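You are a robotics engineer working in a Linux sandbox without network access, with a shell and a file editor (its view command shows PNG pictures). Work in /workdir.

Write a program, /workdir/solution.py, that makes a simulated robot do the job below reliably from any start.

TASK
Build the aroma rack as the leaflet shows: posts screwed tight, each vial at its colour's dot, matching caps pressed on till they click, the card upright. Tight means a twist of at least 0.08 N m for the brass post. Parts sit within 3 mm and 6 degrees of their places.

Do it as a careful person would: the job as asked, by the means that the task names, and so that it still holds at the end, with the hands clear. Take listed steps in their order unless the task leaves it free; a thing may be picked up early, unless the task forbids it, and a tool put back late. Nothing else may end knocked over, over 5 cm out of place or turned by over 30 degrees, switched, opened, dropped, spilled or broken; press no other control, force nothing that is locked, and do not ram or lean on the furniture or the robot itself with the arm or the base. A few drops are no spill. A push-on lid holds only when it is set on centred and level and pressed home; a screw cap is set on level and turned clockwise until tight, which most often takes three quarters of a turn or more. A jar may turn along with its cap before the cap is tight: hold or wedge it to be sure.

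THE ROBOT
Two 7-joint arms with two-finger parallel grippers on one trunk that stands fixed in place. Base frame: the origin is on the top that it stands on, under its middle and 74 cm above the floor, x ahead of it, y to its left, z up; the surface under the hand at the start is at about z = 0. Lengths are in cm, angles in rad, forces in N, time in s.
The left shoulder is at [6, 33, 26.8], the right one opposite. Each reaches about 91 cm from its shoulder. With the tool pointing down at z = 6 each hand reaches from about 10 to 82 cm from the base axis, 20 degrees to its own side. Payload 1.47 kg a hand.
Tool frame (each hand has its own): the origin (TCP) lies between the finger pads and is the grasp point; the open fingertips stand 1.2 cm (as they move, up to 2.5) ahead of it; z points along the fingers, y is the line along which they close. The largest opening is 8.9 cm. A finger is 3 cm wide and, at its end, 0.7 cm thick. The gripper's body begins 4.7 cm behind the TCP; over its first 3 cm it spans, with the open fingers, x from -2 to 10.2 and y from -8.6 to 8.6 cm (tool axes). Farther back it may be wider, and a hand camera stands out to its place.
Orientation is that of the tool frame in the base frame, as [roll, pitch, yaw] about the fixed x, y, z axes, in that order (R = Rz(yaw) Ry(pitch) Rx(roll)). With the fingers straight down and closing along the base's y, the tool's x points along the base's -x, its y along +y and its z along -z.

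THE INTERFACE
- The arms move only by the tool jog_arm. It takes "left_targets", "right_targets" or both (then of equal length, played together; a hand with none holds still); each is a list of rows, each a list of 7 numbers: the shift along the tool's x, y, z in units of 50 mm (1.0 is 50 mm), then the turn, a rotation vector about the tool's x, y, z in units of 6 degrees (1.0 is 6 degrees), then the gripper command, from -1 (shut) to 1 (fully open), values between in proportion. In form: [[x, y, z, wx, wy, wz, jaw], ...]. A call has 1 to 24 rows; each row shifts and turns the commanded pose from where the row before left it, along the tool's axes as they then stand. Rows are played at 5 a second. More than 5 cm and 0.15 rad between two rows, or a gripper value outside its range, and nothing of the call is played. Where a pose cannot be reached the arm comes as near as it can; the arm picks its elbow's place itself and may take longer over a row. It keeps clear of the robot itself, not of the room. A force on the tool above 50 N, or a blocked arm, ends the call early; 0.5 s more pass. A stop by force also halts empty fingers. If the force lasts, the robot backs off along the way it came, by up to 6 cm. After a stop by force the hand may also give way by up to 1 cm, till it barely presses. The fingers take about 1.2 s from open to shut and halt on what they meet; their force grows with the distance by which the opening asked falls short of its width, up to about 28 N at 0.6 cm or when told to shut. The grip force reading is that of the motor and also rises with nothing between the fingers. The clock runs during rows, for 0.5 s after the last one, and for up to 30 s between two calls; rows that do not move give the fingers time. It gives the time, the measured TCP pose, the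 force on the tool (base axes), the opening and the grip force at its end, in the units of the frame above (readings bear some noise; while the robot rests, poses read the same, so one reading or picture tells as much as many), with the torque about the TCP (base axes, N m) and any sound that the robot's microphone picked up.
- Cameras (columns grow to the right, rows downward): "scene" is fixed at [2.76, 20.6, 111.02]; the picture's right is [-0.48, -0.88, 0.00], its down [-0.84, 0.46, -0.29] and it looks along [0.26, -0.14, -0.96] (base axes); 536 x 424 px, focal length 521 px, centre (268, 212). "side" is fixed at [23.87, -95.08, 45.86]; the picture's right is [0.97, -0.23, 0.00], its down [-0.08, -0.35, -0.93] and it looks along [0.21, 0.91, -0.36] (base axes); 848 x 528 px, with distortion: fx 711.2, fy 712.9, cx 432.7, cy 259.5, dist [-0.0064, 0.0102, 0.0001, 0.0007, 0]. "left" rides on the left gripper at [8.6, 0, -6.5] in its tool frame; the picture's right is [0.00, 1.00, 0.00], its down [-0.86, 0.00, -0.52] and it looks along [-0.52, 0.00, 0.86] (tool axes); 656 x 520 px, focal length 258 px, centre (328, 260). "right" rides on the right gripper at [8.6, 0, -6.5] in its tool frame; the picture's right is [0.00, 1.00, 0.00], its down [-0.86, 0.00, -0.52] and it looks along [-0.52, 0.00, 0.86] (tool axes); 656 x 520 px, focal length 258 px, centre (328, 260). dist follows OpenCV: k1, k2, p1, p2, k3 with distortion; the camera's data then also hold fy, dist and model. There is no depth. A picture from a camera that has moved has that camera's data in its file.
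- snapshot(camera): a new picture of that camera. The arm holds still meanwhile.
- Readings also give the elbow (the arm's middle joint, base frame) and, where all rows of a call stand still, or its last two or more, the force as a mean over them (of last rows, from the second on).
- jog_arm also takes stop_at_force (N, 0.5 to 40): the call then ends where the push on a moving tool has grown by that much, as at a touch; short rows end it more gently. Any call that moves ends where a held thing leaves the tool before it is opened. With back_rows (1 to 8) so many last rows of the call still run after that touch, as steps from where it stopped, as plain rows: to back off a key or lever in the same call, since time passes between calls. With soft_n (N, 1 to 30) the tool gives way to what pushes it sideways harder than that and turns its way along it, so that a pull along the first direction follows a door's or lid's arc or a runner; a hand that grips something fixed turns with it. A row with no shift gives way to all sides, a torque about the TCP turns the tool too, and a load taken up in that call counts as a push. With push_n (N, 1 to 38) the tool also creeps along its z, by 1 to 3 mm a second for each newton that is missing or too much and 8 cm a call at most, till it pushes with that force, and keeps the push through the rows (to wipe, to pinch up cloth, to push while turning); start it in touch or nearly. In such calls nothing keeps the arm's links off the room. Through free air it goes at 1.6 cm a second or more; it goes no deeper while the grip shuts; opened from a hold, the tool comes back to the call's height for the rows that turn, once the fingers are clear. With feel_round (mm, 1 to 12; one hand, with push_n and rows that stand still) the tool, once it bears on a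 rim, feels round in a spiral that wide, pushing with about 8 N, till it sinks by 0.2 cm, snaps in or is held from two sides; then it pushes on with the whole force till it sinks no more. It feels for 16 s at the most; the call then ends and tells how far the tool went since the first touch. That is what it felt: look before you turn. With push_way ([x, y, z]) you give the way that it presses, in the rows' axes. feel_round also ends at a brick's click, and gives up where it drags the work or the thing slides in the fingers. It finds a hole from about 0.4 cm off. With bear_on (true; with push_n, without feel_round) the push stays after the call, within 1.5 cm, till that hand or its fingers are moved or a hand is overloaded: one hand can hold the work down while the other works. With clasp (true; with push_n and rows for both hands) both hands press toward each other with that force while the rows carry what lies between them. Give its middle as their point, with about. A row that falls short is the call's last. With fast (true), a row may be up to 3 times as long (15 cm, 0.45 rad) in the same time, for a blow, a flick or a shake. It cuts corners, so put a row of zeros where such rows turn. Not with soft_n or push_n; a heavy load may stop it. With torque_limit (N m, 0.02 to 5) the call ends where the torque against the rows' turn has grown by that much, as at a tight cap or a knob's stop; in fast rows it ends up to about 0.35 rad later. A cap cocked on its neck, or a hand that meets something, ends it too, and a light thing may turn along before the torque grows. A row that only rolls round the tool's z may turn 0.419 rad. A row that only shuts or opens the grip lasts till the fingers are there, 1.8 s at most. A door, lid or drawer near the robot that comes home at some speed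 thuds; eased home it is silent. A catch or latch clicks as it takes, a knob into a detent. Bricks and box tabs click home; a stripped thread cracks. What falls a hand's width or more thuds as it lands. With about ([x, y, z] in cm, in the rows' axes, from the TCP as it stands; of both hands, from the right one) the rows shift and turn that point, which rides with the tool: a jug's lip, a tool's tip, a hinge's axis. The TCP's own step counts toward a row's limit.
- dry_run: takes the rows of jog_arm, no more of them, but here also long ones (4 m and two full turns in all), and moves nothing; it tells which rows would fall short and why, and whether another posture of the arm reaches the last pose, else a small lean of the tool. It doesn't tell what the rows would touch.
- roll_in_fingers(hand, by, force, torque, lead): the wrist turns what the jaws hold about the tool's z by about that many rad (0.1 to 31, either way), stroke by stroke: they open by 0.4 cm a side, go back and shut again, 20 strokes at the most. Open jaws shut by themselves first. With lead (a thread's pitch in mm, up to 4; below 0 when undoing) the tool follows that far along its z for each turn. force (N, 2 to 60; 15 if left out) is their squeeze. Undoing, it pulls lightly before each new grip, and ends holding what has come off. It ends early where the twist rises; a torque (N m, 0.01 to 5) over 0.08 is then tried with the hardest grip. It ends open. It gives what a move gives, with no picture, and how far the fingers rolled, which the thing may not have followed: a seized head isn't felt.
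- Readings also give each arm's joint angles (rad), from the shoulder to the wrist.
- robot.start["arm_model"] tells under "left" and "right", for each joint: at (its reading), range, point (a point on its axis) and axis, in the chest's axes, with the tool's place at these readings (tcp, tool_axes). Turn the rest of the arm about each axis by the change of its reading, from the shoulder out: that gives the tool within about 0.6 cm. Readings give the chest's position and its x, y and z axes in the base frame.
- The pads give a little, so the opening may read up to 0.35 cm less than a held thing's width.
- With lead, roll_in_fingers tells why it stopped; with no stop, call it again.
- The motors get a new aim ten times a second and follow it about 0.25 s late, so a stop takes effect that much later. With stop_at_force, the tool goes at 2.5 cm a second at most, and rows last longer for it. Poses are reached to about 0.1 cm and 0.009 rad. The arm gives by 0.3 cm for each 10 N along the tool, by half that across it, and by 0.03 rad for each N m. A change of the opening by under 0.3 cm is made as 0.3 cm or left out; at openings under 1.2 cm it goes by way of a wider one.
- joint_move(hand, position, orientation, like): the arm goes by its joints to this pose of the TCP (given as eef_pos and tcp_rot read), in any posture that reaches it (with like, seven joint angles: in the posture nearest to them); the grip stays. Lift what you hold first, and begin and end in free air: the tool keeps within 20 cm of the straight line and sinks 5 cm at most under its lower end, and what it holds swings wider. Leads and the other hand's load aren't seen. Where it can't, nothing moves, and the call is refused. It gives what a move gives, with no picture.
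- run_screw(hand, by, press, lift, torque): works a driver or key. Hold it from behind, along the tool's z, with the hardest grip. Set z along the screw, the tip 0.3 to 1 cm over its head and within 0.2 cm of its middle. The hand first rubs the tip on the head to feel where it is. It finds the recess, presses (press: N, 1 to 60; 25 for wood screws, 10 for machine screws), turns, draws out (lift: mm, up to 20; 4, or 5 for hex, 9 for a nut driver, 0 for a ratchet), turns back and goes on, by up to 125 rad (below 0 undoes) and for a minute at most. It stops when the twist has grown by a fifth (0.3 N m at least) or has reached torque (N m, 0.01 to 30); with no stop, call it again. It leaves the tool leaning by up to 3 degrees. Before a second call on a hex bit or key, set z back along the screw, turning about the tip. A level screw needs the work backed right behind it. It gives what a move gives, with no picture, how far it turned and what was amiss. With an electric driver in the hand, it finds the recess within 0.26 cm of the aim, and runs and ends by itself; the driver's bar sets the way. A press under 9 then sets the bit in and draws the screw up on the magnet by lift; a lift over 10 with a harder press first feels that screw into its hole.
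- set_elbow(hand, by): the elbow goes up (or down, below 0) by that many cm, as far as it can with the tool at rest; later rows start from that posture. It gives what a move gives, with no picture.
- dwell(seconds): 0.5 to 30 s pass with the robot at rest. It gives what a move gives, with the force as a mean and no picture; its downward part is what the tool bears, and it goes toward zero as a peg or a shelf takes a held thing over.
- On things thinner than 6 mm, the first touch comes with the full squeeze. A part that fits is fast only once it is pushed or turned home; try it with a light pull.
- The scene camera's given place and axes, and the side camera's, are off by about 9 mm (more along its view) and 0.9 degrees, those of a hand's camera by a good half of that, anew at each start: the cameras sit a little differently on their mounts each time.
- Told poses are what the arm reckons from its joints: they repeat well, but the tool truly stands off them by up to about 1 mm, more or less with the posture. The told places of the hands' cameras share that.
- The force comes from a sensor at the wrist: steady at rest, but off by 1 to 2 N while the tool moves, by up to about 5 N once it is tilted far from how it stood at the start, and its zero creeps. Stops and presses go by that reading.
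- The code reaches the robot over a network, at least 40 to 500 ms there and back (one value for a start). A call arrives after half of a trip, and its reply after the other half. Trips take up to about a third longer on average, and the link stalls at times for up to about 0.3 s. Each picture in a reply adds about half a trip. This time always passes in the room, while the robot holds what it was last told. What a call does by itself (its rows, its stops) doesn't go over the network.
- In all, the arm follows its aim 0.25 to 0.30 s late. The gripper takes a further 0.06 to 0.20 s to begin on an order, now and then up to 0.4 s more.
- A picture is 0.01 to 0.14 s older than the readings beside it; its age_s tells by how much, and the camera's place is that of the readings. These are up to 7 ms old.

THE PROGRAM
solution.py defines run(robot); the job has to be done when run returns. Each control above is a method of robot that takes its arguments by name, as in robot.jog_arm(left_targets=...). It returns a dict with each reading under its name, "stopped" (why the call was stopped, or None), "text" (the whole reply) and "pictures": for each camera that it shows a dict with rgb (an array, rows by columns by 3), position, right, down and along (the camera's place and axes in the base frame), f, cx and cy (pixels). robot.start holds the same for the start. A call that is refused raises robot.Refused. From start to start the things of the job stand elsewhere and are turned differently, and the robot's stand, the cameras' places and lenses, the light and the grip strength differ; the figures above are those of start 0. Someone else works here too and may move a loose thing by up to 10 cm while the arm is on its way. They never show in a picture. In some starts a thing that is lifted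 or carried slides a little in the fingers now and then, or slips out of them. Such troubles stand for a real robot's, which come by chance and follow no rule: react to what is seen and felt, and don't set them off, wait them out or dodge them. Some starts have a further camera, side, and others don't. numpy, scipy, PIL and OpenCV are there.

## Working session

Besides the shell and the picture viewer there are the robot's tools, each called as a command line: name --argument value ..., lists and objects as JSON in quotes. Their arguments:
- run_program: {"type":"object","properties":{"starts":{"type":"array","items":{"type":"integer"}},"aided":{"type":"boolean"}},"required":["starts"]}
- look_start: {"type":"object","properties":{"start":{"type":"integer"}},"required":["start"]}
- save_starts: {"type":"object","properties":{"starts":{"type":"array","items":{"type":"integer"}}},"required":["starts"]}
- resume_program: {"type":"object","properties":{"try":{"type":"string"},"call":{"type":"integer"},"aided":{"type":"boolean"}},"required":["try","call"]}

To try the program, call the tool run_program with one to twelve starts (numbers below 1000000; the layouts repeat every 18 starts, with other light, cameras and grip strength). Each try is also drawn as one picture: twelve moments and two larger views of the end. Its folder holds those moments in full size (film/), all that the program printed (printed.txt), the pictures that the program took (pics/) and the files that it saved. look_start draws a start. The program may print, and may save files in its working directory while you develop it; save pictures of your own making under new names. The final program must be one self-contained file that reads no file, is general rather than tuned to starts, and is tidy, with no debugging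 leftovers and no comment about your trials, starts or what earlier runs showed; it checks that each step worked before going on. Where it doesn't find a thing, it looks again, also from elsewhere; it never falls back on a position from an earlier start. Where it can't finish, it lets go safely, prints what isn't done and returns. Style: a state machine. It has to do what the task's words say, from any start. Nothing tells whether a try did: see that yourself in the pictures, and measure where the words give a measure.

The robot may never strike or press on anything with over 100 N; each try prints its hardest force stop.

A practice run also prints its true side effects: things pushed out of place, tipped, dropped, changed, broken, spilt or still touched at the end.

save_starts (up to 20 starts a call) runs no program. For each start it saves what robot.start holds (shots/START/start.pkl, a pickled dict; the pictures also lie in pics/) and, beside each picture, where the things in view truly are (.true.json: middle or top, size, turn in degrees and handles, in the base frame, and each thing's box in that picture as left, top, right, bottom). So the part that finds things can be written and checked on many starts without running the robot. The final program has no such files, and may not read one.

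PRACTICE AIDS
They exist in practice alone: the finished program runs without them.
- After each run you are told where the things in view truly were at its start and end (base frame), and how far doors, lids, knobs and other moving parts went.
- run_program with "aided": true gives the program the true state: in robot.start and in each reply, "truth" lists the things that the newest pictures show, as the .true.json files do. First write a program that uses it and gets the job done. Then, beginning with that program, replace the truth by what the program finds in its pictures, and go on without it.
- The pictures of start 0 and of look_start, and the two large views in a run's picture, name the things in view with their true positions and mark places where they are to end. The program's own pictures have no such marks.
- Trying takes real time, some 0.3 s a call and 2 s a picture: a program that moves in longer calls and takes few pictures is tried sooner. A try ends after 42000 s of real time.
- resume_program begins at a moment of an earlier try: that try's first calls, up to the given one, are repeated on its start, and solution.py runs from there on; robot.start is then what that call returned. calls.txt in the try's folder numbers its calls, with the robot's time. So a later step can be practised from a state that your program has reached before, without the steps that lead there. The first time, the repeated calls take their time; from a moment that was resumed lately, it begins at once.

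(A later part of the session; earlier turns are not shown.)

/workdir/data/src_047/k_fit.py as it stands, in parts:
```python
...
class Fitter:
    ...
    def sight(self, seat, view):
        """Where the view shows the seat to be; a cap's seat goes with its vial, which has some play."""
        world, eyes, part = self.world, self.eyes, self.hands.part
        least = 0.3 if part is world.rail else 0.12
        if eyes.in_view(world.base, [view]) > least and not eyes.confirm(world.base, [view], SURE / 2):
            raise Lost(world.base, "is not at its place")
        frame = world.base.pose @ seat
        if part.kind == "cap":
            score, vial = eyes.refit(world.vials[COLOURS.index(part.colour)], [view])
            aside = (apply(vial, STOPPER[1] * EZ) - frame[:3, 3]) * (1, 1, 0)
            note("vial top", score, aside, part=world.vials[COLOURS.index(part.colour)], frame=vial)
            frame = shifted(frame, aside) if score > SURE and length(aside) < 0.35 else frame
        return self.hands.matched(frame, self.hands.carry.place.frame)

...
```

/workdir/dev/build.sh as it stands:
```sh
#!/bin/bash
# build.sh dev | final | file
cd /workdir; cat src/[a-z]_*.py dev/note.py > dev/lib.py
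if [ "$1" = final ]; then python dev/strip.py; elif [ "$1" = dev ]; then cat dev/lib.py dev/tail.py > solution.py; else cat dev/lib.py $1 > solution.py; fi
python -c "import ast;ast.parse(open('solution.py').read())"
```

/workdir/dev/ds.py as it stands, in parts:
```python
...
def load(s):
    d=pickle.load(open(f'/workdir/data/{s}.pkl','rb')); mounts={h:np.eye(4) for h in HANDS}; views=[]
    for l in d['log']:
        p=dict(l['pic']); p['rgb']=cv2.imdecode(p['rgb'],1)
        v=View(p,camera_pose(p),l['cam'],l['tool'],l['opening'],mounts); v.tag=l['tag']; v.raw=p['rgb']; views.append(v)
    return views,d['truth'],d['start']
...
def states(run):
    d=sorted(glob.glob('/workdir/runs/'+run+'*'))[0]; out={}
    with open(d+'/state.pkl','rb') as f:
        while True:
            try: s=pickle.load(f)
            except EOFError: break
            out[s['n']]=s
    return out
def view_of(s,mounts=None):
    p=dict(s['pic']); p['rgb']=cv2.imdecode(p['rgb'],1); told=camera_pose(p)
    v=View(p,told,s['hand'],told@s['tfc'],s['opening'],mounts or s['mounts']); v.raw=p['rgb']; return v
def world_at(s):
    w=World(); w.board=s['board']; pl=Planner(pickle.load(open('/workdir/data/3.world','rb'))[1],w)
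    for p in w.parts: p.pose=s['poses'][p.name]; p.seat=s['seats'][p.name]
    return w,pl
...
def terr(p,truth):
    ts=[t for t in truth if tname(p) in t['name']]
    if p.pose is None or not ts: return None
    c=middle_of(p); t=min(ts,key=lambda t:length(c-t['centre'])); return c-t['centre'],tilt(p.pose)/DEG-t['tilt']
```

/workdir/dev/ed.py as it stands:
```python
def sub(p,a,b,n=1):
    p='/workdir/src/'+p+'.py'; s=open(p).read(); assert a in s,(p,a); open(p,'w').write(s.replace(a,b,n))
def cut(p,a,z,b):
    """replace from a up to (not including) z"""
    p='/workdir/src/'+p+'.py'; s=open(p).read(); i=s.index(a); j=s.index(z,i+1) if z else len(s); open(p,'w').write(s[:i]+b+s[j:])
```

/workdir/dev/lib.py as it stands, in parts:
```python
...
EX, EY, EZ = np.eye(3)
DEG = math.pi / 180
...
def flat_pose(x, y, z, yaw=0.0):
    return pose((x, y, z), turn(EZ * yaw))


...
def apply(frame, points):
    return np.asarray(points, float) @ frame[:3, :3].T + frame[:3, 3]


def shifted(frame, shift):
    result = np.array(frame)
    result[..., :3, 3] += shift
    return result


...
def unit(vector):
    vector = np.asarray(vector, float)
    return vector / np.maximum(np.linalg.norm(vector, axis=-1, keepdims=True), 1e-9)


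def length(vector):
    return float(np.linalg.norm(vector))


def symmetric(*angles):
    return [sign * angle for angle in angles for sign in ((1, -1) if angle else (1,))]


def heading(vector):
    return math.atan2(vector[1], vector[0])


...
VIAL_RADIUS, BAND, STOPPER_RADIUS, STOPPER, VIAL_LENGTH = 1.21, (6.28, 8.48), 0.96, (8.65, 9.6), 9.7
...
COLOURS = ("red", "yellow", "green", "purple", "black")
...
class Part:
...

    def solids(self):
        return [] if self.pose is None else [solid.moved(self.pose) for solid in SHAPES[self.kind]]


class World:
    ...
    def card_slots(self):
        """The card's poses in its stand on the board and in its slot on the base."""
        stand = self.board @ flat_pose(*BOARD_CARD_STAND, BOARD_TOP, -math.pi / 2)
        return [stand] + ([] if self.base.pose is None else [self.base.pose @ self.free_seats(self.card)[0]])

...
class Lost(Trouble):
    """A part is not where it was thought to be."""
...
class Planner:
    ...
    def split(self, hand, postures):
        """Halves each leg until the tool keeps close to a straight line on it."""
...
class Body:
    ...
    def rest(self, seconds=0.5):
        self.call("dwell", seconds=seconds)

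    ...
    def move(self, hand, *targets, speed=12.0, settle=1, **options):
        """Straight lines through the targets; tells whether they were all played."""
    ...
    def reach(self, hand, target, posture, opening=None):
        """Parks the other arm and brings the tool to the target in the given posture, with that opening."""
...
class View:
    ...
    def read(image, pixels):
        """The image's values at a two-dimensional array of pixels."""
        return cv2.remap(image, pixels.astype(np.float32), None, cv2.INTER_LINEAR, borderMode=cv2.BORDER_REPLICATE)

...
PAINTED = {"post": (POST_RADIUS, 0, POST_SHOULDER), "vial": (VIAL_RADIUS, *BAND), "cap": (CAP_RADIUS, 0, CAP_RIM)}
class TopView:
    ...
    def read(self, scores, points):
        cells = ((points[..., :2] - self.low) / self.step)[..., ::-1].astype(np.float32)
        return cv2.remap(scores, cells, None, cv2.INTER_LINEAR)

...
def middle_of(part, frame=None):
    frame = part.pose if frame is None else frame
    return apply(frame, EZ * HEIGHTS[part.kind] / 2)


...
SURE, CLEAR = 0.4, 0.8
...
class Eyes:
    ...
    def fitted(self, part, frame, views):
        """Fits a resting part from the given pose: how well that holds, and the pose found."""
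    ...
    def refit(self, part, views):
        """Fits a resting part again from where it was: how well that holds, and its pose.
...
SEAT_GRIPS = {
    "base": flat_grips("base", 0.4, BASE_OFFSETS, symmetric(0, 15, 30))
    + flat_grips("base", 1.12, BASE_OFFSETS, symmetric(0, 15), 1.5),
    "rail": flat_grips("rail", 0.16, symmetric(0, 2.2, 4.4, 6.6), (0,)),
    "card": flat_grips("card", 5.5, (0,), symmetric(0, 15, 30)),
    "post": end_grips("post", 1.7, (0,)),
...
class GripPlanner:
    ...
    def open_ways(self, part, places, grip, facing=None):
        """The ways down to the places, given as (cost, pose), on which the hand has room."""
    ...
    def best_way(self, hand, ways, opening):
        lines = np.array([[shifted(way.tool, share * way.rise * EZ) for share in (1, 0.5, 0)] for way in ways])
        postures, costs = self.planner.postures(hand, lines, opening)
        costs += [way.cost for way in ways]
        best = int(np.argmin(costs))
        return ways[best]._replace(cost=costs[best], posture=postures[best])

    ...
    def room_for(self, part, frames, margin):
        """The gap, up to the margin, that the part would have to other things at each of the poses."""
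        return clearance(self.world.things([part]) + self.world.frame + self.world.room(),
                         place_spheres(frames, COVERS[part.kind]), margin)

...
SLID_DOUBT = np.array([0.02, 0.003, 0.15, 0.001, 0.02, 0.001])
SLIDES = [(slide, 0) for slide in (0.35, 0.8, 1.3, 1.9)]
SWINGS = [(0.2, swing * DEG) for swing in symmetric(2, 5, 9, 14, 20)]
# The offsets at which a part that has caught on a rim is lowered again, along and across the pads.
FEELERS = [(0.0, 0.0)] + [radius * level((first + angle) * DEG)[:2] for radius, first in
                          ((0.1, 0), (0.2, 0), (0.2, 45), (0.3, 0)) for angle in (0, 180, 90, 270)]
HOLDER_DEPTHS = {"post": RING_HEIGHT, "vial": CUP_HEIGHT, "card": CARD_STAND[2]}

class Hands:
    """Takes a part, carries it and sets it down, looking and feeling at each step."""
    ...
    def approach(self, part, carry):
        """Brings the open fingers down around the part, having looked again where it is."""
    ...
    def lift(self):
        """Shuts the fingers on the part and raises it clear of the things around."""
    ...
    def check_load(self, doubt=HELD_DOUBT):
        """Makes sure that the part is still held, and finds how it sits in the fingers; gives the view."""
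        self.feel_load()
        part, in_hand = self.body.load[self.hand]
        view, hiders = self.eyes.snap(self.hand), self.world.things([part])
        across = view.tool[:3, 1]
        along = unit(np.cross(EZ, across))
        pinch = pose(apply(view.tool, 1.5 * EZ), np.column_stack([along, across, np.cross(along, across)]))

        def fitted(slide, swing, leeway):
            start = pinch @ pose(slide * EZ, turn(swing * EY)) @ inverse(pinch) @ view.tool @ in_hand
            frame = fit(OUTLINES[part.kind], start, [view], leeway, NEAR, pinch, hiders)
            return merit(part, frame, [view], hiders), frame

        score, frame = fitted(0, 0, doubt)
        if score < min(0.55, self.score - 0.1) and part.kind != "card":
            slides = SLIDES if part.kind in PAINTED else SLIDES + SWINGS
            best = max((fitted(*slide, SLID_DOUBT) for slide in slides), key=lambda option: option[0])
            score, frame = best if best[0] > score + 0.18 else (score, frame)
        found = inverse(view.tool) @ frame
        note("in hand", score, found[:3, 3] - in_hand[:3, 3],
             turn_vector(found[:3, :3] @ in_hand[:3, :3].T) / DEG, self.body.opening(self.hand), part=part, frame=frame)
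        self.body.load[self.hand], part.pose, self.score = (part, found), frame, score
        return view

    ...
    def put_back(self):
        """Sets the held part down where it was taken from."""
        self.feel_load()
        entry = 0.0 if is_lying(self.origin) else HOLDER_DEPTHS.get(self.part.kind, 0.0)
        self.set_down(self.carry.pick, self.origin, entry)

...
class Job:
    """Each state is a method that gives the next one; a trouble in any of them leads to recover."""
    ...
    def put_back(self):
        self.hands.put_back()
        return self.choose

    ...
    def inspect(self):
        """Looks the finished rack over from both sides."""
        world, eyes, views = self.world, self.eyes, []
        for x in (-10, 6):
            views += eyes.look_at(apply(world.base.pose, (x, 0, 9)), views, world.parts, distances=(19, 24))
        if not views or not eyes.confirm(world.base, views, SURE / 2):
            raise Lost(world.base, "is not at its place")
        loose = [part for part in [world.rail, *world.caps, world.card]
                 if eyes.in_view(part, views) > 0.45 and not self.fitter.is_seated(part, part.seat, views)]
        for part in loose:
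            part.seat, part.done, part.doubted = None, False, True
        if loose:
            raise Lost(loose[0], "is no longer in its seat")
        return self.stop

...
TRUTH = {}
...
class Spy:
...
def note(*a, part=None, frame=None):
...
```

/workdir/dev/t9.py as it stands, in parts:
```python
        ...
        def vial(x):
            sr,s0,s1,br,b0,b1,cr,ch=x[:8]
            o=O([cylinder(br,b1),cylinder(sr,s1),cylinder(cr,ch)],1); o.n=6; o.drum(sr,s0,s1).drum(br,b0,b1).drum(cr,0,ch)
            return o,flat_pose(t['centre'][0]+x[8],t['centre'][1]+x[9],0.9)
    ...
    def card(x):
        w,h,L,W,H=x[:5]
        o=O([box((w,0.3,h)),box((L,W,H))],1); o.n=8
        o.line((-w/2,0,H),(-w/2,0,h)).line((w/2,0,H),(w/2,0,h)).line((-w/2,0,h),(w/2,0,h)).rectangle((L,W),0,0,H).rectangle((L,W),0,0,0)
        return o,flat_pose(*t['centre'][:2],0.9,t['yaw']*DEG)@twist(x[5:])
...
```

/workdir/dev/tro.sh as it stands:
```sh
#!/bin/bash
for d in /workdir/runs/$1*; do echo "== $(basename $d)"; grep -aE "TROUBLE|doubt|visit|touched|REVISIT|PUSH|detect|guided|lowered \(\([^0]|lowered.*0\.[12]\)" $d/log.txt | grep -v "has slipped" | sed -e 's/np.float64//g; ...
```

```bash
cd /workdir/dev; cat > t72.py <<'E'
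import re,glob,numpy as np
rows=[]
for d in sorted(glob.glob('/workdir/runs/0*')):
    try: L=open(d+'/log.txt',errors='ignore').read().splitlines()
    except: continue
    last=None;name=''
    for l in L:
        m=re.search(r'\] PLAN (.*?) (seat|\[)',l)
        if m: name=m.group(1)+(' seat' if m.group(2)=='seat' else '')
        if '] grip ' in l: last=None
        if 'lowered' in l or 'coax' in l or 'gauged' in l: last=None
        m=re.search(r'p(\d+)\] in hand (\S+) \[(.*?)\].*err \[(.*?)\].*true in hand \[(.*?)\]',l)
        if m:
            t=np.array(m.group(5).split(),float); e=np.array(m.group(4).split(),float)
            if last is not None: rows.append((d.split('/')[-1],m.group(1),name,float(m.group(2)),t-last,e))
            last=t
print(len(rows), len({r[0] for r in rows}))
for r in rows:
    if np.linalg.norm(r[4])>0.3 or abs(r[5][2])>0.45 and 'base' not in r[2]: print(*r[:4],np.round(r[4],2),r[5])
E
python t72.py | cut -c1-130 | head -70
```

```text
3115 71
024_start379 91 red vial seat 0.72 [ 0.02 -0.01  0.36] [ 0.02 -0.07 -0.04]
024_start380 148 card seat 0.51 [0.04 0.06 1.48] [-0.13 -0.09  1.57]
024_start380 149 card seat 0.59 [ 0.02 -0.15  0.03] [ 0.01 -0.12  1.61]
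024_start380 150 card seat 0.66 [ 0.   -0.03 -0.04] [ 0.05 -0.13  1.55]
024_start380 160 card seat 0.65 [-0.01 -0.05  0.28] [-0.02 -0.07  1.9 ]
024_start391 151 card seat 0.36 [-0.01  0.    2.1 ] [ 0.08 -0.09  2.11]
024_start391 152 card seat 0.45 [ 0.03  0.04 -0.06] [-0.    0.09  2.11]
024_start391 153 card seat 0.47 [ 0.   -0.05 -0.02] [ 0.01 -0.1   2.11]
024_start394 45 post 1 0.54 [-0.18 -0.05  0.27] [ 0.04 -0.14  0.34]
028_start394 129 red cap seat 0.35 [ 0.   -0.04 -0.5 ] [ 0.01 -0.06 -1.65]
028_start394 130 red cap seat 0.35 [ 0.01  0.09 -0.07] [-0.03  0.07 -1.71]
029_start379 24 base 0.84 [0.1  0.01 0.57] [-0.03  0.02 -0.55]
029_start379 25 base 0.75 [0.18 0.02 0.54] [-0.07  0.12 -0.63]
029_start384 76 red vial seat 0.71 [-0.06 -0.01  0.32] [ 0.07 -0.03  0.02]
029_start390 108 black vial seat 0.77 [-0.1  -0.02  0.33] [0.07 0.03 0.01]
030_start397 24 base 0.75 [0.18 0.   0.57] [ 0.01  0.06 -0.56]
030_start397 25 base 0.72 [0.09 0.03 0.37] [ 0.01  0.09 -0.56]
030_start397 95 rail seat 0.64 [-0.03 -0.08  0.45] [ 0.02 -0.    0.08]
030_start399 57 post 2 seat 0.74 [ 0.06 -0.06  1.79] [ 0.06 -0.03 -0.02]
030_start399 140 black cap seat 0.3 [-0.12 -0.05 -0.45] [-0.03 -0.06 -1.74]
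030_start399 141 black cap seat 0.32 [-0.1  -0.03  0.  ] [ 0.06  0.01 -1.75]
030_start400 108 black vial seat 0.47 [ 0.06 -0.05  0.29] [-0.08  0.08  0.11]
030_start400 134 green cap seat 0.08 [ 0.02  0.   -0.47] [ 0.02  0.01 -0.4 ]
030_start405 31 post 2 0.65 [-0.27  0.15 -0.22] [-0.17 -0.18  0.11]
030_start405 123 red cap seat 0.58 [-0.02  0.29 -0.4 ] [ 0.17 -0.18 -0.16]
030_start405 137 green cap seat 0.61 [-0.16  0.24 -0.1 ] [ 0.15 -0.02 -0.07]
030_start409 159 card seat 0.72 [-0.09 -0.01  0.7 ] [-0.01  0.03  0.71]
030_start411 57 post 2 seat 0.64 [-0.04  0.01  2.25] [0.06 0.01 0.08]
030_start411 143 card seat 0.62 [-0.05 -0.07  0.58] [-0.05  0.06  0.63]
034_start403 50 card seat 0.47 [-0.05 -0.02 -0.06] [-0.13 -0.01 -1.04]
042_start420 28 base 0.43 [0.1  0.07 0.52] [ 0.17 -0.04 -0.5 ]
042_start420 29 base 0.26 [ 0.13 -0.03  0.42] [ 0.05 -0.05 -0.07]
042_start422 147 red cap 0.35 [ 0.04  0.07 -0.03] [-0.34 -0.06 -0.59]
042_start422 148 red cap 0.32 [ 0.06 -0.17  0.1 ] [ 0.03 -0.26 -0.59]
042_start430 28 base 0.77 [-0.14  0.03  0.41] [-0.04  0.14 -0.57]
044_start433 25 base 0.83 [ 0.17 -0.04  0.55] [ 0.08 -0.04 -0.45]
044_start433 26 base 0.56 [0.18 0.06 0.65] [-0.02 -0.02 -0.53]
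044_start435 52 post 2 0.42 [ 0.09 -0.31  0.03] [-0.19 -0.08 -0.06]
044_start443 65 rail seat 0.76 [ 0.04 -0.09  0.62] [-0.11  0.07 -0.  ]
044_start447 167 card seat 0.71 [-0.04  0.07  0.64] [0.09 0.02 0.66]
047_start469 28 base 0.74 [0.08 0.01 0.37] [ 0.04  0.05 -0.52]
047_start469 29 base 0.29 [ 0.12 -0.02  0.56] [0.03 0.05 0.01]
047_start469 81 rail seat 0.77 [0.03 0.01 0.47] [-0.03  0.04  0.03]
047_start475 47 post 1 0.55 [0.2  0.28 0.01] [ 0.25 -0.25  0.25]
047_start475 145 green cap seat 0.38 [ 0.07  0.02 -0.31] [-0.   -0.36 -0.05]
047_start475 172 card seat 0.81 [ 0.16 -0.11  0.47] [-0.05 -0.33  0.43]
048_start469 17 card 0.46 [0.02 0.08 0.17] [-0.03 -0.03  0.66]
048_start469 113 green cap seat 0.4 [-0.03 -0.07 -0.52] [-0.02 -0.05 -1.73]
048_start469 114 green cap seat 0.34 [-0.04 -0.05  0.05] [ 0.05 -0.04 -1.69]
048_start469 115 green cap seat 0.17 [ 0.02  0.07 -0.24] [ 0.03  0.03 -1.8 ]
048_start469 226 green cap seat 0.04 [-0.05  0.05 -0.4 ] [ 0.05  0.01 -0.27]
```

```bash
cd /workdir/dev; ls ../runs/*/state.pkl | wc -l; cat > t73.py <<'E'
from ds import *
import lib
class B: pass
def trial(run,p,slides):
    S=states(run); s=S[p]; w,pl=world_at(s); part=[q for q in w.parts if q.name==s['load'][0]][0]
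    h=Hands.__new__(Hands); h.world=w; b=B(); h.body=b; b.load={s['hand']:(part,s['load'][1])}; h.hand=s['hand']; h.score=0.7
    h.feel_load=lambda:None; e=B(); h.eyes=e; v=view_of(s); e.snap=lambda hand:v; b.opening=lambda hand:s['opening']
    out=[]
    for sl in slides:
        lib.SLIDES=[(x,0) for x in sl]; b.load={s['hand']:(part,s['load'][1])}; h.score=0.7; h.check_load(); out.append((round(h.score,2),terr(part,s['truth'])[0]))
    print(run,p,part.name,*out)
for run,p in [('028_start394',129),('030_start399',140),('030_start400',134),('030_start405',123),('030_start405',137),('042_start422',147),('042_start422',148),('047_start475',145),('048_start469',113),('048_start469',226)]:
    try: trial(run,p,[(0.35,0.8,1.3,1.9),(-0.5,0.35,0.8,1.3,1.9),(-0.35,-0.7,0.35,0.8,1.3,1.9)])
    except FileNotFoundError: print(run,'gone')
E
python t73.py
```

```text
108
028_start394 129 red cap (np.float64(0.35), array([ 0.01, -0.06, -1.65])) (np.float64(0.93), array([-0.05, -0.03,  0.1 ])) (np.float64(0.93), array([-0.05, -0.03,  0.09]))
030_start399 140 black cap (np.float64(0.3), array([-0.03, -0.06, -1.74])) (np.float64(0.8), array([-0.01, -0.06,  0.02])) (np.float64(0.79), array([-0.02, -0.06,  0.01]))
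030_start400 134 green cap (np.float64(0.08), array([ 0.02,  0.01, -0.4 ])) (np.float64(0.37), array([0.03, 0.  , 0.17])) (np.float64(0.37), array([0.03, 0.  , 0.17]))
030_start405 123 red cap (np.float64(0.58), array([ 0.17, -0.18, -0.16])) (np.float64(0.58), array([ 0.17, -0.18, -0.16])) (np.float64(0.58), array([ 0.17, -0.18, -0.16]))
030_start405 137 green cap (np.float64(0.61), array([ 0.15, -0.02, -0.07])) (np.float64(0.61), array([ 0.15, -0.02, -0.07])) (np.float64(0.61), array([ 0.15, -0.02, -0.07]))
042_start422 147 red cap (np.float64(0.35), array([-0.34, -0.06, -0.59])) (np.float64(0.35), array([-0.34, -0.06, -0.59])) (np.float64(0.35), array([-0.34, -0.06, -0.59]))
042_start422 148 red cap (np.float64(0.32), array([ 0.03, -0.26, -0.59])) (np.float64(0.32), array([ 0.03, -0.26, -0.59])) (np.float64(0.32), array([ 0.03, -0.26, -0.59]))
047_start475 145 green cap (np.float64(0.38), array([-0.  , -0.36, -0.05])) (np.float64(0.38), array([-0.  , -0.36, -0.05])) (np.float64(0.38), array([-0.  , -0.36, -0.05]))
048_start469 113 green cap (np.float64(0.4), array([-0.02, -0.05, -1.73])) (np.float64(0.87), array([-0.01, -0.06,  0.03])) (np.float64(0.88), array([-0.01, -0.05,  0.04]))
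048_start469 226 green cap (np.float64(0.04), array([ 0.05,  0.01, -0.27])) (np.float64(0.66), array([0.05, 0.02, 0.11])) (np.float64(0.66), array([0.05, 0.02, 0.1 ]))
```

```bash
cd /workdir/dev; cat > t74.py <<'E'
from ds import *
import lib,re,os
class B: pass
n=0
for d in sorted(glob.glob('/workdir/runs/0[234]*'))[int(sys.argv[1])::2]:
    run=d.split('/')[-1]
    if not os.path.exists(d+'/state.pkl') or run<'028': continue
    log=open(d+'/log.txt',errors='ignore').read(); todo=[]; prev=0
    for l in log.splitlines():
        if '] grip ' in l: prev=0
        m=re.search(r'p(\d+)\] in hand (\S+) \[(.*?)\]',l)
        if m:
            sc=float(m.group(2))
            if sc<min(0.55,prev-0.1) or np.abs(np.array(m.group(3).split(),float)).max()>0.25: todo.append((int(m.group(1)),prev))
            prev=sc
    if not todo: continue
    S=states(run)
    for p,prev in todo:
        s=S[p]
        if not s['load']: continue
        w,pl=world_at(s); part=[q for q in w.parts if q.name==s['load'][0]][0]
        h=Hands.__new__(Hands); h.world=w; b=B(); h.body=b; h.hand=s['hand']
        h.feel_load=lambda:None; e=B(); h.eyes=e; v=view_of(s); e.snap=lambda hand:v; b.opening=lambda hand:s['opening']; out=[]
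        for sl in [(0.35,0.8,1.3,1.9),(-0.5,0.35,0.8,1.3,1.9)]:
            lib.SLIDES=[(x,0) for x in sl]; b.load={s['hand']:(part,s['load'][1])}; h.score=prev; h.check_load(); t=terr(part,s['truth']); out.append((round(float(h.score),2),t and t[0]))
        n+=1
        if out[0][0]!=out[1][0]: print(run,p,part.name,*out)
print(n)
E
(python t74.py 0 > _a.txt 2>&1 &) ; python t74.py 1 > _b.txt 2>&1; sleep 15; cat _a.txt _b.txt
```

```text
030_start399 140 black cap (0.3, array([-0.03, -0.06, -1.74])) (0.8, array([-0.01, -0.06,  0.02]))
030_start411 52 post 2 (0.46, array([ 0.05, -0.03,  0.08])) (0.66, array([ 0.08, -0.05,  0.32]))
21
028_start394 129 red cap (0.35, array([ 0.01, -0.06, -1.65])) (0.93, array([-0.05, -0.03,  0.1 ]))
029_start379 41 post 1 (0.35, array([ 0.02, -0.05,  0.03])) (0.79, array([-0.01, -0.09,  0.4 ]))
030_start400 134 green cap (0.08, array([ 0.02,  0.01, -0.4 ])) (0.37, array([0.03, 0.  , 0.17]))
048_start469 113 green cap (0.4, array([-0.02, -0.05, -1.73])) (0.87, array([-0.01, -0.06,  0.03]))
048_start469 226 green cap (0.04, array([ 0.05,  0.01, -0.27])) (0.66, array([0.05, 0.02, 0.11]))
33
```

```bash
cd /workdir/dev; PYTHONPATH=. python - <<'E'
from ed import *
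sub('j_hands','''SWINGS = [(0.2, swing * DEG) for swing in symmetric(2, 5, 9, 14, 20)]
''','''SWINGS = [(0.2, swing * DEG) for swing in symmetric(2, 5, 9, 14, 20)]
# How each part may slide down and swing between the pads; a cap may also creep up, and the card is gauged by touch.
MISHAPS = {"base": SLIDES + SWINGS, "rail": SLIDES + SWINGS, "post": SLIDES, "vial": SLIDES,
           "cap": SLIDES + [(-0.5, 0)]}
''')
sub('j_hands','''        if score < min(0.55, self.score - 0.1) and part.kind != "card":
            slides = SLIDES if part.kind in PAINTED else SLIDES + SWINGS
            best = max((fitted(*slide, SLID_DOUBT) for slide in slides), key=lambda option: option[0])
''','''        if score < min(0.55, self.score - 0.1) and part.kind in MISHAPS:
            best = max((fitted(*mishap, SLID_DOUBT) for mishap in MISHAPS[part.kind]), key=lambda option: option[0])
''')
cut('k_fit','            score, vial = eyes.refit(','        return self.hands.matched','''            vial = world.vials[COLOURS.index(part.colour)]
            score, found = eyes.refit(vial, [view])
            if score < SURE / 4:
                vial.unseat()
                raise Lost(vial, "is no longer in its seat")
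            aside = (apply(found, STOPPER[1] * EZ) - frame[:3, 3]) * (1, 1, 0)
            note("vial top", score, aside, part=vial, frame=found)
            frame = shifted(frame, aside) if score > SURE and length(aside) < 0.35 else frame
''')
sub('c_world','''    def solids(self):
        return [] if self.pose is None''','''    def unseat(self):
        self.seat, self.done, self.doubted = None, False, True

    def solids(self):
        return [] if self.pose is None''')
sub('z_job','            part.seat, part.done, part.doubted = None, False, True\n','            part.unseat()\n')
E
cat > p15.py <<'E'

def drop_card(job, rng):
    w, body, hands, part = job.world, job.body, job.hands, job.world.card
    grips = hands.grips
    carry = grips.carry(part, [(0.0, part.pose)], SEAT_GRIPS['card'])
    part.seat, part.done = None, False
    hands.approach(part, carry); hands.lift(); hand = carry.hand
    stand, slot = w.card_slots()
    for _ in range(30):
        share = rng.choice([0.0, rng.uniform(0, 0.25), rng.uniform(0, 1), rng.uniform(0, 1)])
        flip = flat_pose(0, 0, 0, math.pi * rng.integers(2))
        frame = flat_pose(*((1 - share) * stand + share * slot)[:3, 3] + (*rng.normal(0, 0.2 + 6 * min(share, 1 - share), 2), 0), heading(stand[:3, 0]) + share * rng.uniform(-1.5, 1.5)) @ flip
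        frame = shifted(frame, EZ * (rng.uniform(4.2, 6.5) if share == 0 else rng.uniform(6, 10)))
        while grips.room_for(part, frame[None], 3.0)[0] < 2.6 and frame[2, 3] < 25: frame = shifted(frame, EZ)
        ways = grips.open_ways(part, [(0.0, frame)], carry.grip)
        if not ways: continue
        way = grips.best_way(hand, [x._replace(rise=0.1) for x in ways], carry.grip.opening)
        if way.cost < np.inf: break
    else:
        hands.put_back(); return
    body.reach(hand, way.tool, way.posture)
    body.jaw[hand] = 1.6
    toward = unit((slot - frame)[:3, 3] * (1, 1, 0)) if share else 0
    body.load[hand] = None
    part.last, part.pose = middle_of(part, frame), None
    body.move(hand, shifted(body.aim[hand], 4 * toward + 2.5 * EZ), speed=10, settle=3)
    body.rest(2.0)
    note('DROP', f'{share:.2f}', frame[:3, 3], [(t['centre'], t['yaw'], t['tilt'], t['foot_top_z']) for t in body.robot._r.snapshot(camera='scene').get('truth', []) if 'card' in t['name']])

def run(robot):
    job = Job(Spy(robot)); TRUTH['eyes'] = job.eyes
    job.run(); note('END')
    job.survey = job.choose; w = job.world
    rng = np.random.default_rng(int(abs(w.board[0, 3]) * 1e4))
    for trial in range(7):
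        if not all(p.done for p in w.parts): break
        job.tries.clear(); job.hemmed_in.clear(); job.hands.grips.avoid.clear(); job.hands.grips.failures.clear()
        try:
            drop_card(job, rng)
        except Trouble as trouble:
            note('HARNESS', trouble); job.part, job.trouble, job.failed = w.card, trouble, None; w.card.doubted = True; job.survey = job.recover
        job.run(); note('END', w.card.done); job.survey = job.choose
E
./build.sh dev/p15.py; grep -n "Lost(vial" -B6 -A5 ../src/k_fit.py
```

```text
27-        frame = world.base.pose @ seat
28-        if part.kind == "cap":
29-            vial = world.vials[COLOURS.index(part.colour)]
30-            score, found = eyes.refit(vial, [view])
31-            if score < SURE / 4:
32-                vial.unseat()
33:                raise Lost(vial, "is no longer in its seat")
34-            aside = (apply(found, STOPPER[1] * EZ) - frame[:3, 3]) * (1, 1, 0)
35-            note("vial top", score, aside, part=vial, frame=found)
36-            frame = shifted(frame, aside) if score > SURE and length(aside) < 0.35 else frame
37-        return self.hands.matched(frame, self.hands.carry.place.frame)
38-
```

run_program --starts '[469,478,480,482,484,470]' --aided true

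```text
start 469: the program ran to its end; ended at 1751 s after 920 calls; force stops 0; side effects: none; picture: runs/049_start469/film.png
truly, at the start (base frame, cm): aroma rack base middle [15.1, 0.4, 2.6], turned 98.0 degrees; holed rail middle [44.7, 11.6, 1.4], turned -44.0 degrees; cherry vial middle [27.1, 26.4, 5.8], turned -91.0 degrees; lemon vial middle [24.1, 33.4, 5.8], turned -91.0 degrees; mint vial middle [34.1, 26.3, 5.8], turned -91.0 degrees; violet vial middle [17.1, 33.5, 5.8], turned -91.0 degrees; pepper vial middle [31.1, 33.3, 5.8], turned -91.0 degrees; key card middle [38.5, -26.8, 5.4], turned -91.0 degrees; brass post middle [9.7, 24.0, 0.8], turned 116.0 degrees; brass post middle [9.1, -21.3, 0.8], turned -86.0 degrees; red vial cap middle [22.9, -32.0, 1.8], turned 49.0 degrees; yellow vial cap middle [26.6, -23.6, 1.8], turned -91.0 degrees; green vial cap middle [30.5, -30.7, 1.8], turned -91.0 degrees; purple vial cap middle [33.1, -23.7, 1.8], turned -91.0 degrees; black vial cap middle [17.6, -35.0, 1.8], turned 111.0 degrees; beige work board middle [29.3, 1.3, 1.6], turned -91.0 degrees
truly, at the end (base frame, cm): aroma rack base middle [28.3, 1.6, 2.6], turned 99.0 degrees; holed rail middle [28.7, -2.4, 7.8], turned -81.0 degrees; cherry vial middle [30.1, -11.1, 7.0], turned -67.0 degrees; lemon vial middle [29.4, -6.8, 7.0], turned 11.0 degrees; mint vial middle [28.7, -2.4, 7.0], turned -100.0 degrees; violet vial middle [28.0, 2.0, 7.0], turned 176.0 degrees; pepper vial middle [27.4, 6.3, 7.0], turned 158.0 degrees; key card middle [32.0, -0.9, 5.1], turned 99.0 degrees; brass post middle [30.5, -14.8, 5.9], turned -40.0 degrees; brass post middle [26.7, 10.1, 5.9], turned -165.0 degrees; red vial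 cap middle [30.1, -11.1, 11.6], turned 13.0 degrees; yellow vial cap middle [29.4, -6.8, 11.6], turned 53.0 degrees; green vial cap middle [28.7, -2.4, 11.6], turned -97.0 degrees; purple vial cap middle [28.0, 2.0, 11.6], turned -142.0 degrees; black vial cap middle [27.4, 6.3, 11.6], turned 58.0 degrees
The aroma rack is built.
The aroma rack is built.
The aroma rack is built.
The aroma rack is built.
Not done (the card cannot be gripped): card.

start 478: the program ran to its end; ended at 1801 s after 810 calls; force stops 0; side effects: none; picture: runs/049_start478/film.png
truly, at the start (base frame, cm): aroma rack base middle [20.4, 2.2, 2.6], turned -90.0 degrees; holed rail middle [43.8, 3.5, 1.4], turned -128.0 degrees; cherry vial middle [28.2, 27.2, 5.8], turned -90.0 degrees; lemon vial middle [25.2, 34.2, 5.8], turned -90.0 degrees; mint vial middle [35.2, 27.2, 5.8], turned -90.0 degrees; violet vial middle [18.2, 34.2, 5.8], turned -90.0 degrees; pepper vial middle [32.2, 34.2, 5.8], turned -90.0 degrees; key card middle [40.2, -25.8, 5.4], turned -90.0 degrees; brass post middle [19.9, 23.8, 1.7], turned 144.0 degrees; brass post middle [18.0, -25.4, 1.7], turned -98.0 degrees; red vial cap middle [22.9, -31.4, 1.8], turned 132.0 degrees; yellow vial cap middle [28.0, -20.2, 1.8], turned -29.0 degrees; green vial cap middle [34.8, -31.8, 1.8], turned 132.0 degrees; purple vial cap middle [30.5, -25.2, 1.8], turned 90.0 degrees; black vial cap middle [18.2, -29.8, 1.8], turned -90.0 degrees; beige work board middle [30.7, 2.2, 1.6], turned -90.0 degrees
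truly, at the end (base frame, cm): aroma rack base middle [26.4, 2.6, 2.6], turned -112.0 degrees; holed rail middle [28.1, 6.3, 7.8], turned -112.0 degrees; cherry vial middle [31.5, 14.4, 7.0], turned 145.0 degrees; lemon vial middle [29.9, 10.3, 7.0], turned -36.0 degrees; mint vial middle [28.2, 6.3, 7.0], turned 53.0 degrees; violet vial middle [26.5, 2.1, 7.0], turned -36.0 degrees; pepper vial middle [24.8, -1.8, 7.0], turned 34.0 degrees; key card middle [27.6, -4.8, 3.4], turned -24.0 degrees; brass post middle [32.9, 17.9, 5.9], turned -44.0 degrees; brass post middle [23.5, -5.5, 5.9], turned 91.0 degrees; red vial cap middle [31.5, 14.4, 11.6], turned 35.0 degrees; yellow vial cap middle [29.9, 10.3, 11.6], turned 84.0 degrees; green vial cap middle [28.2, 6.3, 11.6], turned -100.0 degrees; purple vial cap middle [26.5, 2.1, 11.6], turned 7.0 degrees; black vial cap middle [24.7, -1.8, 11.7], turned -173.0 degrees
The aroma rack is built.
The aroma rack is built.
Not done (the card could not be fitted): card.

start 480: the program ran to its end; ended at 1243 s after 600 calls; force stops 0; side effects: none; picture: runs/049_start480/film.png
truly, at the start (base frame, cm): aroma rack base middle [19.5, -6.9, 2.6], turned -90.0 degrees; holed rail middle [38.2, -13.7, 1.4], turned 110.0 degrees; cherry vial middle [27.3, 18.1, 5.8], turned -90.0 degrees; lemon vial middle [24.3, 25.1, 5.8], turned -90.0 degrees; mint vial middle [34.3, 18.2, 5.8], turned -90.0 degrees; violet vial middle [17.3, 25.1, 5.8], turned -90.0 degrees; pepper vial middle [31.3, 25.1, 5.8], turned -90.0 degrees; key card middle [39.4, -34.8, 5.4], turned -90.0 degrees; brass post middle [9.8, 13.9, 0.8], turned 61.0 degrees; brass post middle [19.2, -35.0, 1.7], turned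 -34.0 degrees; red vial cap middle [24.8, -41.5, 1.8], turned -176.0 degrees; yellow vial cap middle [27.1, -23.0, 1.8], turned -81.0 degrees; green vial cap middle [34.7, -40.1, 1.8], turned -2.0 degrees; purple vial cap middle [34.8, -34.5, 1.8], turned 9.0 degrees; black vial cap middle [17.4, -38.9, 1.8], turned -90.0 degrees; aroma rack leaflet middle [57.7, -44.0, 13.3], turned -89.0 degrees
truly, at the end (base frame, cm): aroma rack base middle [19.4, -6.7, 2.6], turned -90.0 degrees; holed rail middle [19.7, -2.6, 7.8], turned 89.0 degrees; cherry vial middle [19.8, 6.1, 7.0], turned 150.0 degrees; lemon vial middle [19.8, 1.7, 7.0], turned 76.0 degrees; mint vial middle [19.7, -2.7, 7.0], turned 104.0 degrees; violet vial middle [19.6, -7.1, 7.0], turned -13.0 degrees; pepper vial middle [19.6, -11.4, 7.0], turned -113.0 degrees; key card middle [20.9, -23.1, 7.6], turned 89.0 degrees; brass post middle [19.6, -15.3, 5.9], turned -163.0 degrees; brass post middle [19.8, 9.9, 5.9], turned 156.0 degrees; red vial cap middle [19.8, 6.1, 11.6], turned -27.0 degrees; yellow vial cap middle [19.8, 1.7, 11.6], turned -111.0 degrees; green vial cap middle [19.7, -2.7, 11.6], turned -122.0 degrees; purple vial cap middle [19.6, -7.1, 11.6], turned 144.0 degrees; black vial cap middle [19.6, -11.4, 11.6], turned 14.0 degrees
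The aroma rack is built.
Not done (the card cannot be gripped): card.

start 482: the program ran to its end; ended at 2935 s after 1544 calls; force stops 0; side effects: none; picture: runs/049_start482/film.png
truly, at the start (base frame, cm): aroma rack base middle [19.3, 1.1, 2.6], turned -90.0 degrees; holed rail middle [34.1, 0.0, 1.4], turned 75.0 degrees; cherry vial middle [27.0, 26.1, 5.8], turned -90.0 degrees; lemon vial middle [24.0, 33.1, 5.8], turned -90.0 degrees; mint vial middle [34.0, 26.1, 5.8], turned -90.0 degrees; violet vial middle [17.0, 33.1, 5.8], turned -90.0 degrees; pepper vial middle [31.0, 33.1, 5.8], turned -90.0 degrees; key card middle [39.2, -26.8, 5.4], turned -90.0 degrees; brass post middle [11.3, 23.4, 1.1], turned -180.0 degrees; brass post middle [16.9, -23.2, 1.7], turned 51.0 degrees; red vial cap middle [22.2, -34.0, 1.8], turned 1.0 degrees; yellow vial cap middle [26.7, -21.5, 1.8], turned 62.0 degrees; green vial cap middle [35.6, -34.4, 1.8], turned -47.0 degrees; purple vial cap middle [35.0, -24.2, 1.8], turned -173.0 degrees; black vial cap middle [18.5, -29.2, 1.8], turned 46.0 degrees; beige work board middle [29.6, 1.1, 1.6], turned -90.0 degrees
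truly, at the end (base frame, cm): aroma rack base middle [19.4, 1.1, 2.6], turned -90.0 degrees; holed rail middle [19.6, 5.2, 7.8], turned -90.0 degrees; cherry vial middle [19.6, 13.9, 7.0], turned -60.0 degrees; lemon vial middle [19.6, 9.5, 7.0], turned 0.0 degrees; mint vial middle [19.7, 5.1, 7.0], turned 79.0 degrees; violet vial middle [19.7, 0.8, 7.0], turned -30.0 degrees; pepper vial middle [19.7, -3.6, 7.0], turned 91.0 degrees; key card middle [33.6, -21.4, 5.4], turned 108.0 degrees; brass post middle [19.7, -7.5, 5.9], turned -7.0 degrees; brass post middle [19.6, 17.7, 5.9], turned -153.0 degrees; red vial cap middle [19.6, 13.9, 11.6], turned -74.0 degrees; yellow vial cap middle [19.6, 9.5, 11.6], turned 47.0 degrees; green vial cap middle [19.7, 5.1, 11.6], turned 73.0 degrees; purple vial cap middle [19.7, 0.8, 11.6], turned -53.0 degrees; black vial cap middle [19.7, -3.6, 11.6], turned 16.0 degrees
The aroma rack is built.
The aroma rack is built.
The aroma rack is built.
The aroma rack is built.
The aroma rack is built.
The aroma rack is built.
The aroma rack is built.
Not done (the card cannot be gripped): card.

start 484: the program ran to its end; ended at 2595 s after 1402 calls; force stops 0; side effects: none; picture: runs/049_start484/film.png
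truly, at the start (base frame, cm): aroma rack base middle [13.9, 4.6, 1.7], turned -89.0 degrees; holed rail middle [44.7, 11.9, 1.4], turned -80.0 degrees; cherry vial middle [33.2, 32.2, 5.8], turned -90.0 degrees; lemon vial middle [30.2, 39.2, 5.8], turned -90.0 degrees; mint vial middle [40.2, 32.2, 5.8], turned -90.0 degrees; violet vial middle [23.2, 39.2, 5.8], turned -90.0 degrees; pepper vial middle [37.2, 39.2, 5.8], turned -90.0 degrees; key card middle [45.2, -20.8, 5.4], turned -90.0 degrees; brass post middle [22.0, 32.0, 1.7], turned 145.0 degrees; brass post middle [27.8, -16.6, 1.7], turned -164.0 degrees; red vial cap middle [30.2, -24.8, 1.8], turned -90.0 degrees; yellow vial cap middle [35.8, -18.5, 1.8], turned 153.0 degrees; green vial cap middle [38.8, -25.6, 1.8], turned 7.0 degrees; purple vial cap middle [41.2, -15.5, 1.8], turned -21.0 degrees; black vial cap middle [25.5, -23.2, 1.8], turned -165.0 degrees; beige work board middle [35.7, 7.2, 1.6], turned -90.0 degrees
truly, at the end (base frame, cm): aroma rack base middle [31.8, 7.0, 2.6], turned -70.0 degrees; holed rail middle [30.8, 10.9, 7.8], turned -70.0 degrees; cherry vial middle [27.7, 19.2, 7.0], turned -129.0 degrees; lemon vial middle [29.3, 15.0, 7.0], turned 170.0 degrees; mint vial middle [30.7, 10.9, 7.0], turned 34.0 degrees; violet vial middle [32.2, 6.8, 7.0], turned 66.0 degrees; pepper vial middle [33.8, 2.7, 7.0], turned 93.0 degrees; key card middle [36.9, -6.3, 7.6], turned -70.0 degrees; brass post middle [26.4, 22.8, 5.9], turned 134.0 degrees; brass post middle [35.0, -0.9, 5.9], turned 41.0 degrees; red vial cap middle [27.7, 19.2, 11.6], turned 95.0 degrees; yellow vial cap middle [29.3, 15.0, 11.6], turned -157.0 degrees; green vial cap middle [30.7, 10.9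, 11.6], turned -109.0 degrees; purple vial cap middle [32.2, 6.8, 11.6], turned -3.0 degrees; black vial cap middle [33.8, 2.7, 11.6], turned -130.0 degrees
The aroma rack is built.
The aroma rack is built.
The aroma rack is built.
The aroma rack is built.
The aroma rack is built.
The aroma rack is built.
The aroma rack is built.
The aroma rack is built.

start 470: the program ran to its end; ended at 1810 s after 911 calls; force stops 0; side effects: none; picture: runs/049_start470/film.png
truly, at the start (base frame, cm): aroma rack base middle [20.4, 2.2, 2.6], turned -90.0 degrees; holed rail middle [42.2, -9.0, 1.4], turned 178.0 degrees; cherry vial middle [28.2, 27.2, 5.8], turned -90.0 degrees; lemon vial middle [25.2, 34.2, 5.8], turned -90.0 degrees; mint vial middle [35.2, 27.2, 5.8], turned -90.0 degrees; violet vial middle [18.2, 34.2, 5.8], turned -90.0 degrees; pepper vial middle [32.2, 34.2, 5.8], turned -90.0 degrees; key card middle [40.2, -25.8, 5.4], turned -90.0 degrees; brass post middle [12.4, 23.0, 0.8], turned -87.0 degrees; brass post middle [16.3, -24.1, 1.7], turned -144.0 degrees; red vial cap middle [25.2, -29.8, 1.8], turned -90.0 degrees; yellow vial cap middle [27.6, -24.3, 1.8], turned 103.0 degrees; green vial cap middle [37.0, -27.5, 1.8], turned -33.0 degrees; purple vial cap middle [34.7, -22.8, 1.8], turned -90.0 degrees; black vial cap middle [23.3, -34.0, 1.8], turned 88.0 degrees; beige work board middle [30.7, 2.2, 1.6], turned -90.0 degrees
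truly, at the end (base frame, cm): aroma rack base middle [12.1, -1.3, 2.5], turned -50.0 degrees; holed rail middle [9.5, 2.0, 7.5], turned -50.0 degrees; cherry vial middle [4.0, 8.8, 6.4], turned 86.0 degrees; lemon vial middle [6.7, 5.4, 6.6], turned 175.0 degrees; mint vial middle [9.5, 2.0, 6.7], turned -52.0 degrees; violet vial middle [12.4, -1.3, 6.8], turned 9.0 degrees; pepper vial middle [15.1, -4.7, 7.0], turned 55.0 degrees; key card middle [20.9, -12.3, 7.9], turned 130.0 degrees; brass post middle [17.6, -7.7, 6.1], turned 121.0 degrees; brass post middle [1.6, 11.7, 5.3], turned -176.0 degrees; red vial cap middle [3.8, 8.8, 11.1], turned 100.0 degrees; yellow vial cap middle [6.5, 5.4, 11.2], turned 113.0 degrees; green vial cap middle [9.3, 2.0, 11.4], turned 66.0 degrees; purple vial cap middle [12.1, -1.3, 11.5], turned 38.0 degrees; black vial cap middle [14.9, -4.7, 11.7], turned 172.0 degrees
truly, parts that move: door lever turns from 0 (shut) to 40 (open) degrees: -0 at the start, -0 to -0 on the way, -0 at the end
The aroma rack is built.
Not done (the base is nowhere to be seen): card.
```

```bash
cd /workdir; cp data/final_047.py solution.py; for d in runs/049_*; do echo "== $d"; sed -n '/END/,$p' $d/log.txt | grep -aE "DROP|HARNESS|TROUBLE|PUSH|pushed|PLAN|END|touched" | sed -e 's/right joints allow.*//; s/left joints allow.*//; s/; the commanded.*//; s/  */ /g; s/^\[\([0-9]*\) [0-9]*s /[/' | cut -c1-125 | awk '/PLAN/{sub(/ (left|right) .*/,""); sub(/\[\[.*/,"couch")} {print}' | head -48; done
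```

```text
== runs/049_start469
[p179] END 
[p183] DROP 0.99 [26.06 15.29 10.18] [([20.7, 20.0, 3.1], 43.0, 110, [0.9, 5.2])] 
[p185] PLAN card couch
[p191] PLAN card seat
[p200] END True 
[p204] DROP 0.00 [ 38.4 -26.56 6.75] [([43.5, -26.8, 1.4], 90.0, 102, [0.3, 2.4])] 
[p206] PLAN card couch
[p212] PLAN card seat
[p222] END True 
[p226] DROP 0.03 [ 38.14 -26.29 9.94] [([32.9, -26.0, 1.0], 88.0, 90, [0.9, 1.2])] 
[p228] PLAN card seat
[p238] END True 
[p242] DROP 0.61 [33.01 -1.26 10.06] [([31.9, -1.0, 5.1], 99.0, 23, [0.9, 9.3])] 
[p244] PUSH card right -2.73 [7. 0. 0.] 
[p245] pushed 1.00 [ 7.01 -0.09 -4.72] [0.3 0. 0.1] 
[p256] TROUBLE push the card cannot be gripped 
[p256] END False 
== runs/049_start470
[p152] END 
[p156] DROP 0.00 [ 40.17 -25.78 6.02] [([35.4, -25.7, 1.7], -90.0, 98, [0.9, 2.4])] 
[p158] PLAN card seat
[p181] TROUBLE insert the card does not go down to its place 
[p185] PLAN card seat
[p195] TROUBLE verify the card leans in its slot 
[p199] TROUBLE steady the right hand was stopped: stopped in row 19 (right hand): the force on the tool changed by as much as
[p201] TROUBLE steady the right hand was stopped: stopped in row 11 (right hand): the force on the tool changed by as much as
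[p202] TROUBLE revisit the card is not at its place 
[p255] TROUBLE locate the base is nowhere to be seen 
[p255] END False 
== runs/049_start478
[p171] END 
[p175] DROP 0.00 [ 40.22 -25.65 7.27] [([40.2, -25.7, 5.4], 91.0, 0, [0.9, 9.9])] 
[p177] PLAN card seat
[p189] END True 
[p193] DROP 0.86 [ 25.44 -12.47 10.88] [([27.5, -4.8, 3.7], -20.0, 90, [0.9, 6.6])] 
[p195] PUSH card left -2.73 [7. 0. 0.] 
[p196] pushed 0.99 [ 6.9 0.04 -2.88] [-3.3 0.3 4.4] 
[p198] PUSH card right -2.21 [7. 0. 0.] 
[p199] pushed 1.00 [ 6.98 0.05 -2.91] [-1.8 -1.3 4.9] 
[p201] PUSH card left -2.25 [ 3.5 -6.06 0. ] 
[p202] pushed 0.99 [ 3.49 -6. -3.79] [-2.1 3.1 3.9] 
[p204] PUSH card right -1.78 [ 6.06 -3.5 0. ] 
[p205] pushed 0.99 [ 5.98 -3.49 -2.11] [-2. 0.5 3.4] 
[p207] PUSH card left -0.62 [ 3.5 -6.06 0. ] 
[p208] pushed 1.00 [ 3.54 -6.01 -2.35] [-3. 2.8 3.7] 
[p210] PUSH card right 0.20 [7. 0. 0.] 
[p211] pushed 0.98 [ 6.88 0.05 -2.56] [-2.6 -1. 3.1] 
[p213] PUSH card left 0.68 [ 6.06 -3.5 0. ] 
[p214] pushed 1.00 [ 6.08 -3.51 -2.1 ] [-1.8 0.9 1.8] 
[p216] TROUBLE choose the card could not be fitted 
[p216] END False 
== runs/049_start480
[p157] END 
[p161] DROP 0.92 [ 21.1 -23.46 10.55] [([20.9, -23.1, 7.6], 89.0, 1, [3.1, 12.1])] 
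[p163] TROUBLE push the card cannot be gripped 
[p163] END False 
== runs/049_start482
[p171] END 
[p175] DROP 0.18 [ 38.27 -23.91 9.38] [([40.5, -24.2, 2.1], -86.0, 104, [0.9, 3.3])] 
[p177] PLAN card couch
[p183] PLAN card seat
[p196] END True 
[p200] DROP 0.01 [ 39.44 -26.65 8.58] [([39.0, -26.0, 5.4], 91.0, 2, [0.9, 9.9])] 
[p202] PLAN card seat
[p225] TROUBLE insert the card does not go down to its place 
[p231] PLAN card seat
[p254] TROUBLE insert the card does not go down to its place 
[p258] PLAN card seat
[p281] TROUBLE insert the card does not go down to its place 
[p295] PLAN card seat
[p306] END True 
[p310] DROP 0.31 [ 32.77 -22.23 11.28] [([27.9, -20.4, 1.0], -111.0, 90, [0.9, 1.2])] 
[p312] PLAN card seat
[p323] TROUBLE verify the card leans in its slot 
[p332] END True 
[p336] DROP 0.00 [ 39.29 -26.66 6.82] [([39.4, -26.9, 5.4], 90.0, 2, [0.9, 9.9])] 
[p338] PLAN card seat
[p348] END True 
[p352] DROP 0.00 [ 39.67 -26.77 5.23] [([39.6, -26.5, 6.6], 91.0, 0, [2.1, 11.1])] 
[p354] PLAN card seat
[p359] TROUBLE insert the card does not touch down 
[p361] TROUBLE put_back the card did not stay where it was set 
[p365] PLAN card couch
[p371] PLAN card seat
[p384] END True 
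[p388] DROP 0.56 [ 26.62 -14.79 8.21] [([23.7, -15.8, 3.1], -68.0, 70, [0.9, 5.2])] 
[p390] PLAN card seat
[p401] END True 
[p405] DROP 0.35 [ 33.73 -21.29 8.46] [([33.6, -21.4, 5.4], 108.0, 1, [0.9, 9.9])] 
[p420] TROUBLE push the card cannot be gripped 
[p420] END False 
== runs/049_start484
[p165] END 
[p169] DROP 0.08 [ 45.43 -20.57 8.11] [([49.5, -21.4, 1.5], -90.0, 102, [0.4, 2.6])] 
[p171] PLAN card couch
[p177] PLAN card seat
[p190] END True 
[p194] DROP 0.00 [ 45.14 -20.82 6.92] [([49.6, -20.9, 1.5], 89.0, 102, [0.4, 2.5])] 
[p196] PLAN card couch
[p202] PLAN card seat
[p213] TROUBLE verify the card leans in its slot 
[p227] TROUBLE verify the card leans in its slot 
[p236] END True 
[p240] DROP 0.00 [ 45.04 -21.13 6.26] [([49.5, -21.1, 1.5], -91.0, 102, [0.4, 2.6])] 
[p242] PLAN card couch
[p248] PLAN card seat
[p255] TROUBLE verify the card leans in its slot 
[p264] END True 
[p268] DROP 0.15 [ 43.07 -17.89 9.03] [([37.9, -17.7, 1.0], 92.0, 90, [0.9, 1.2])] 
[p270] PLAN card seat
[p280] END True 
[p284] DROP 0.00 [ 45.12 -20.65 7.05] [([49.6, -20.7, 1.5], -91.0, 102, [0.4, 2.5])] 
[p286] PLAN card couch
[p292] PLAN card seat
[p305] END True 
[p309] DROP 0.96 [37.6 -6.72 11.09] [([42.3, -3.7, 2.5], -60.0, 107, [0.9, 4.1])] 
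[p311] PLAN card seat
[p314] TROUBLE take the left hand was stopped: stopped in row 6 (left hand): the held thing left the tool
[p314] TROUBLE put_back the card has slipped out of the fingers 
[p316] PLAN card couch
[p322] PLAN card seat
[p335] TROUBLE verify the card leans in its slot 
[p348] END True 
[p352] DROP 0.07 [ 44.71 -20.77 10.47] [([37.7, -20.4, 1.0], 100.0, 90, [0.9, 1.2])] 
[p354] PLAN card seat
[p366] TROUBLE verify the card leans in its slot 
[p378] END True 
```

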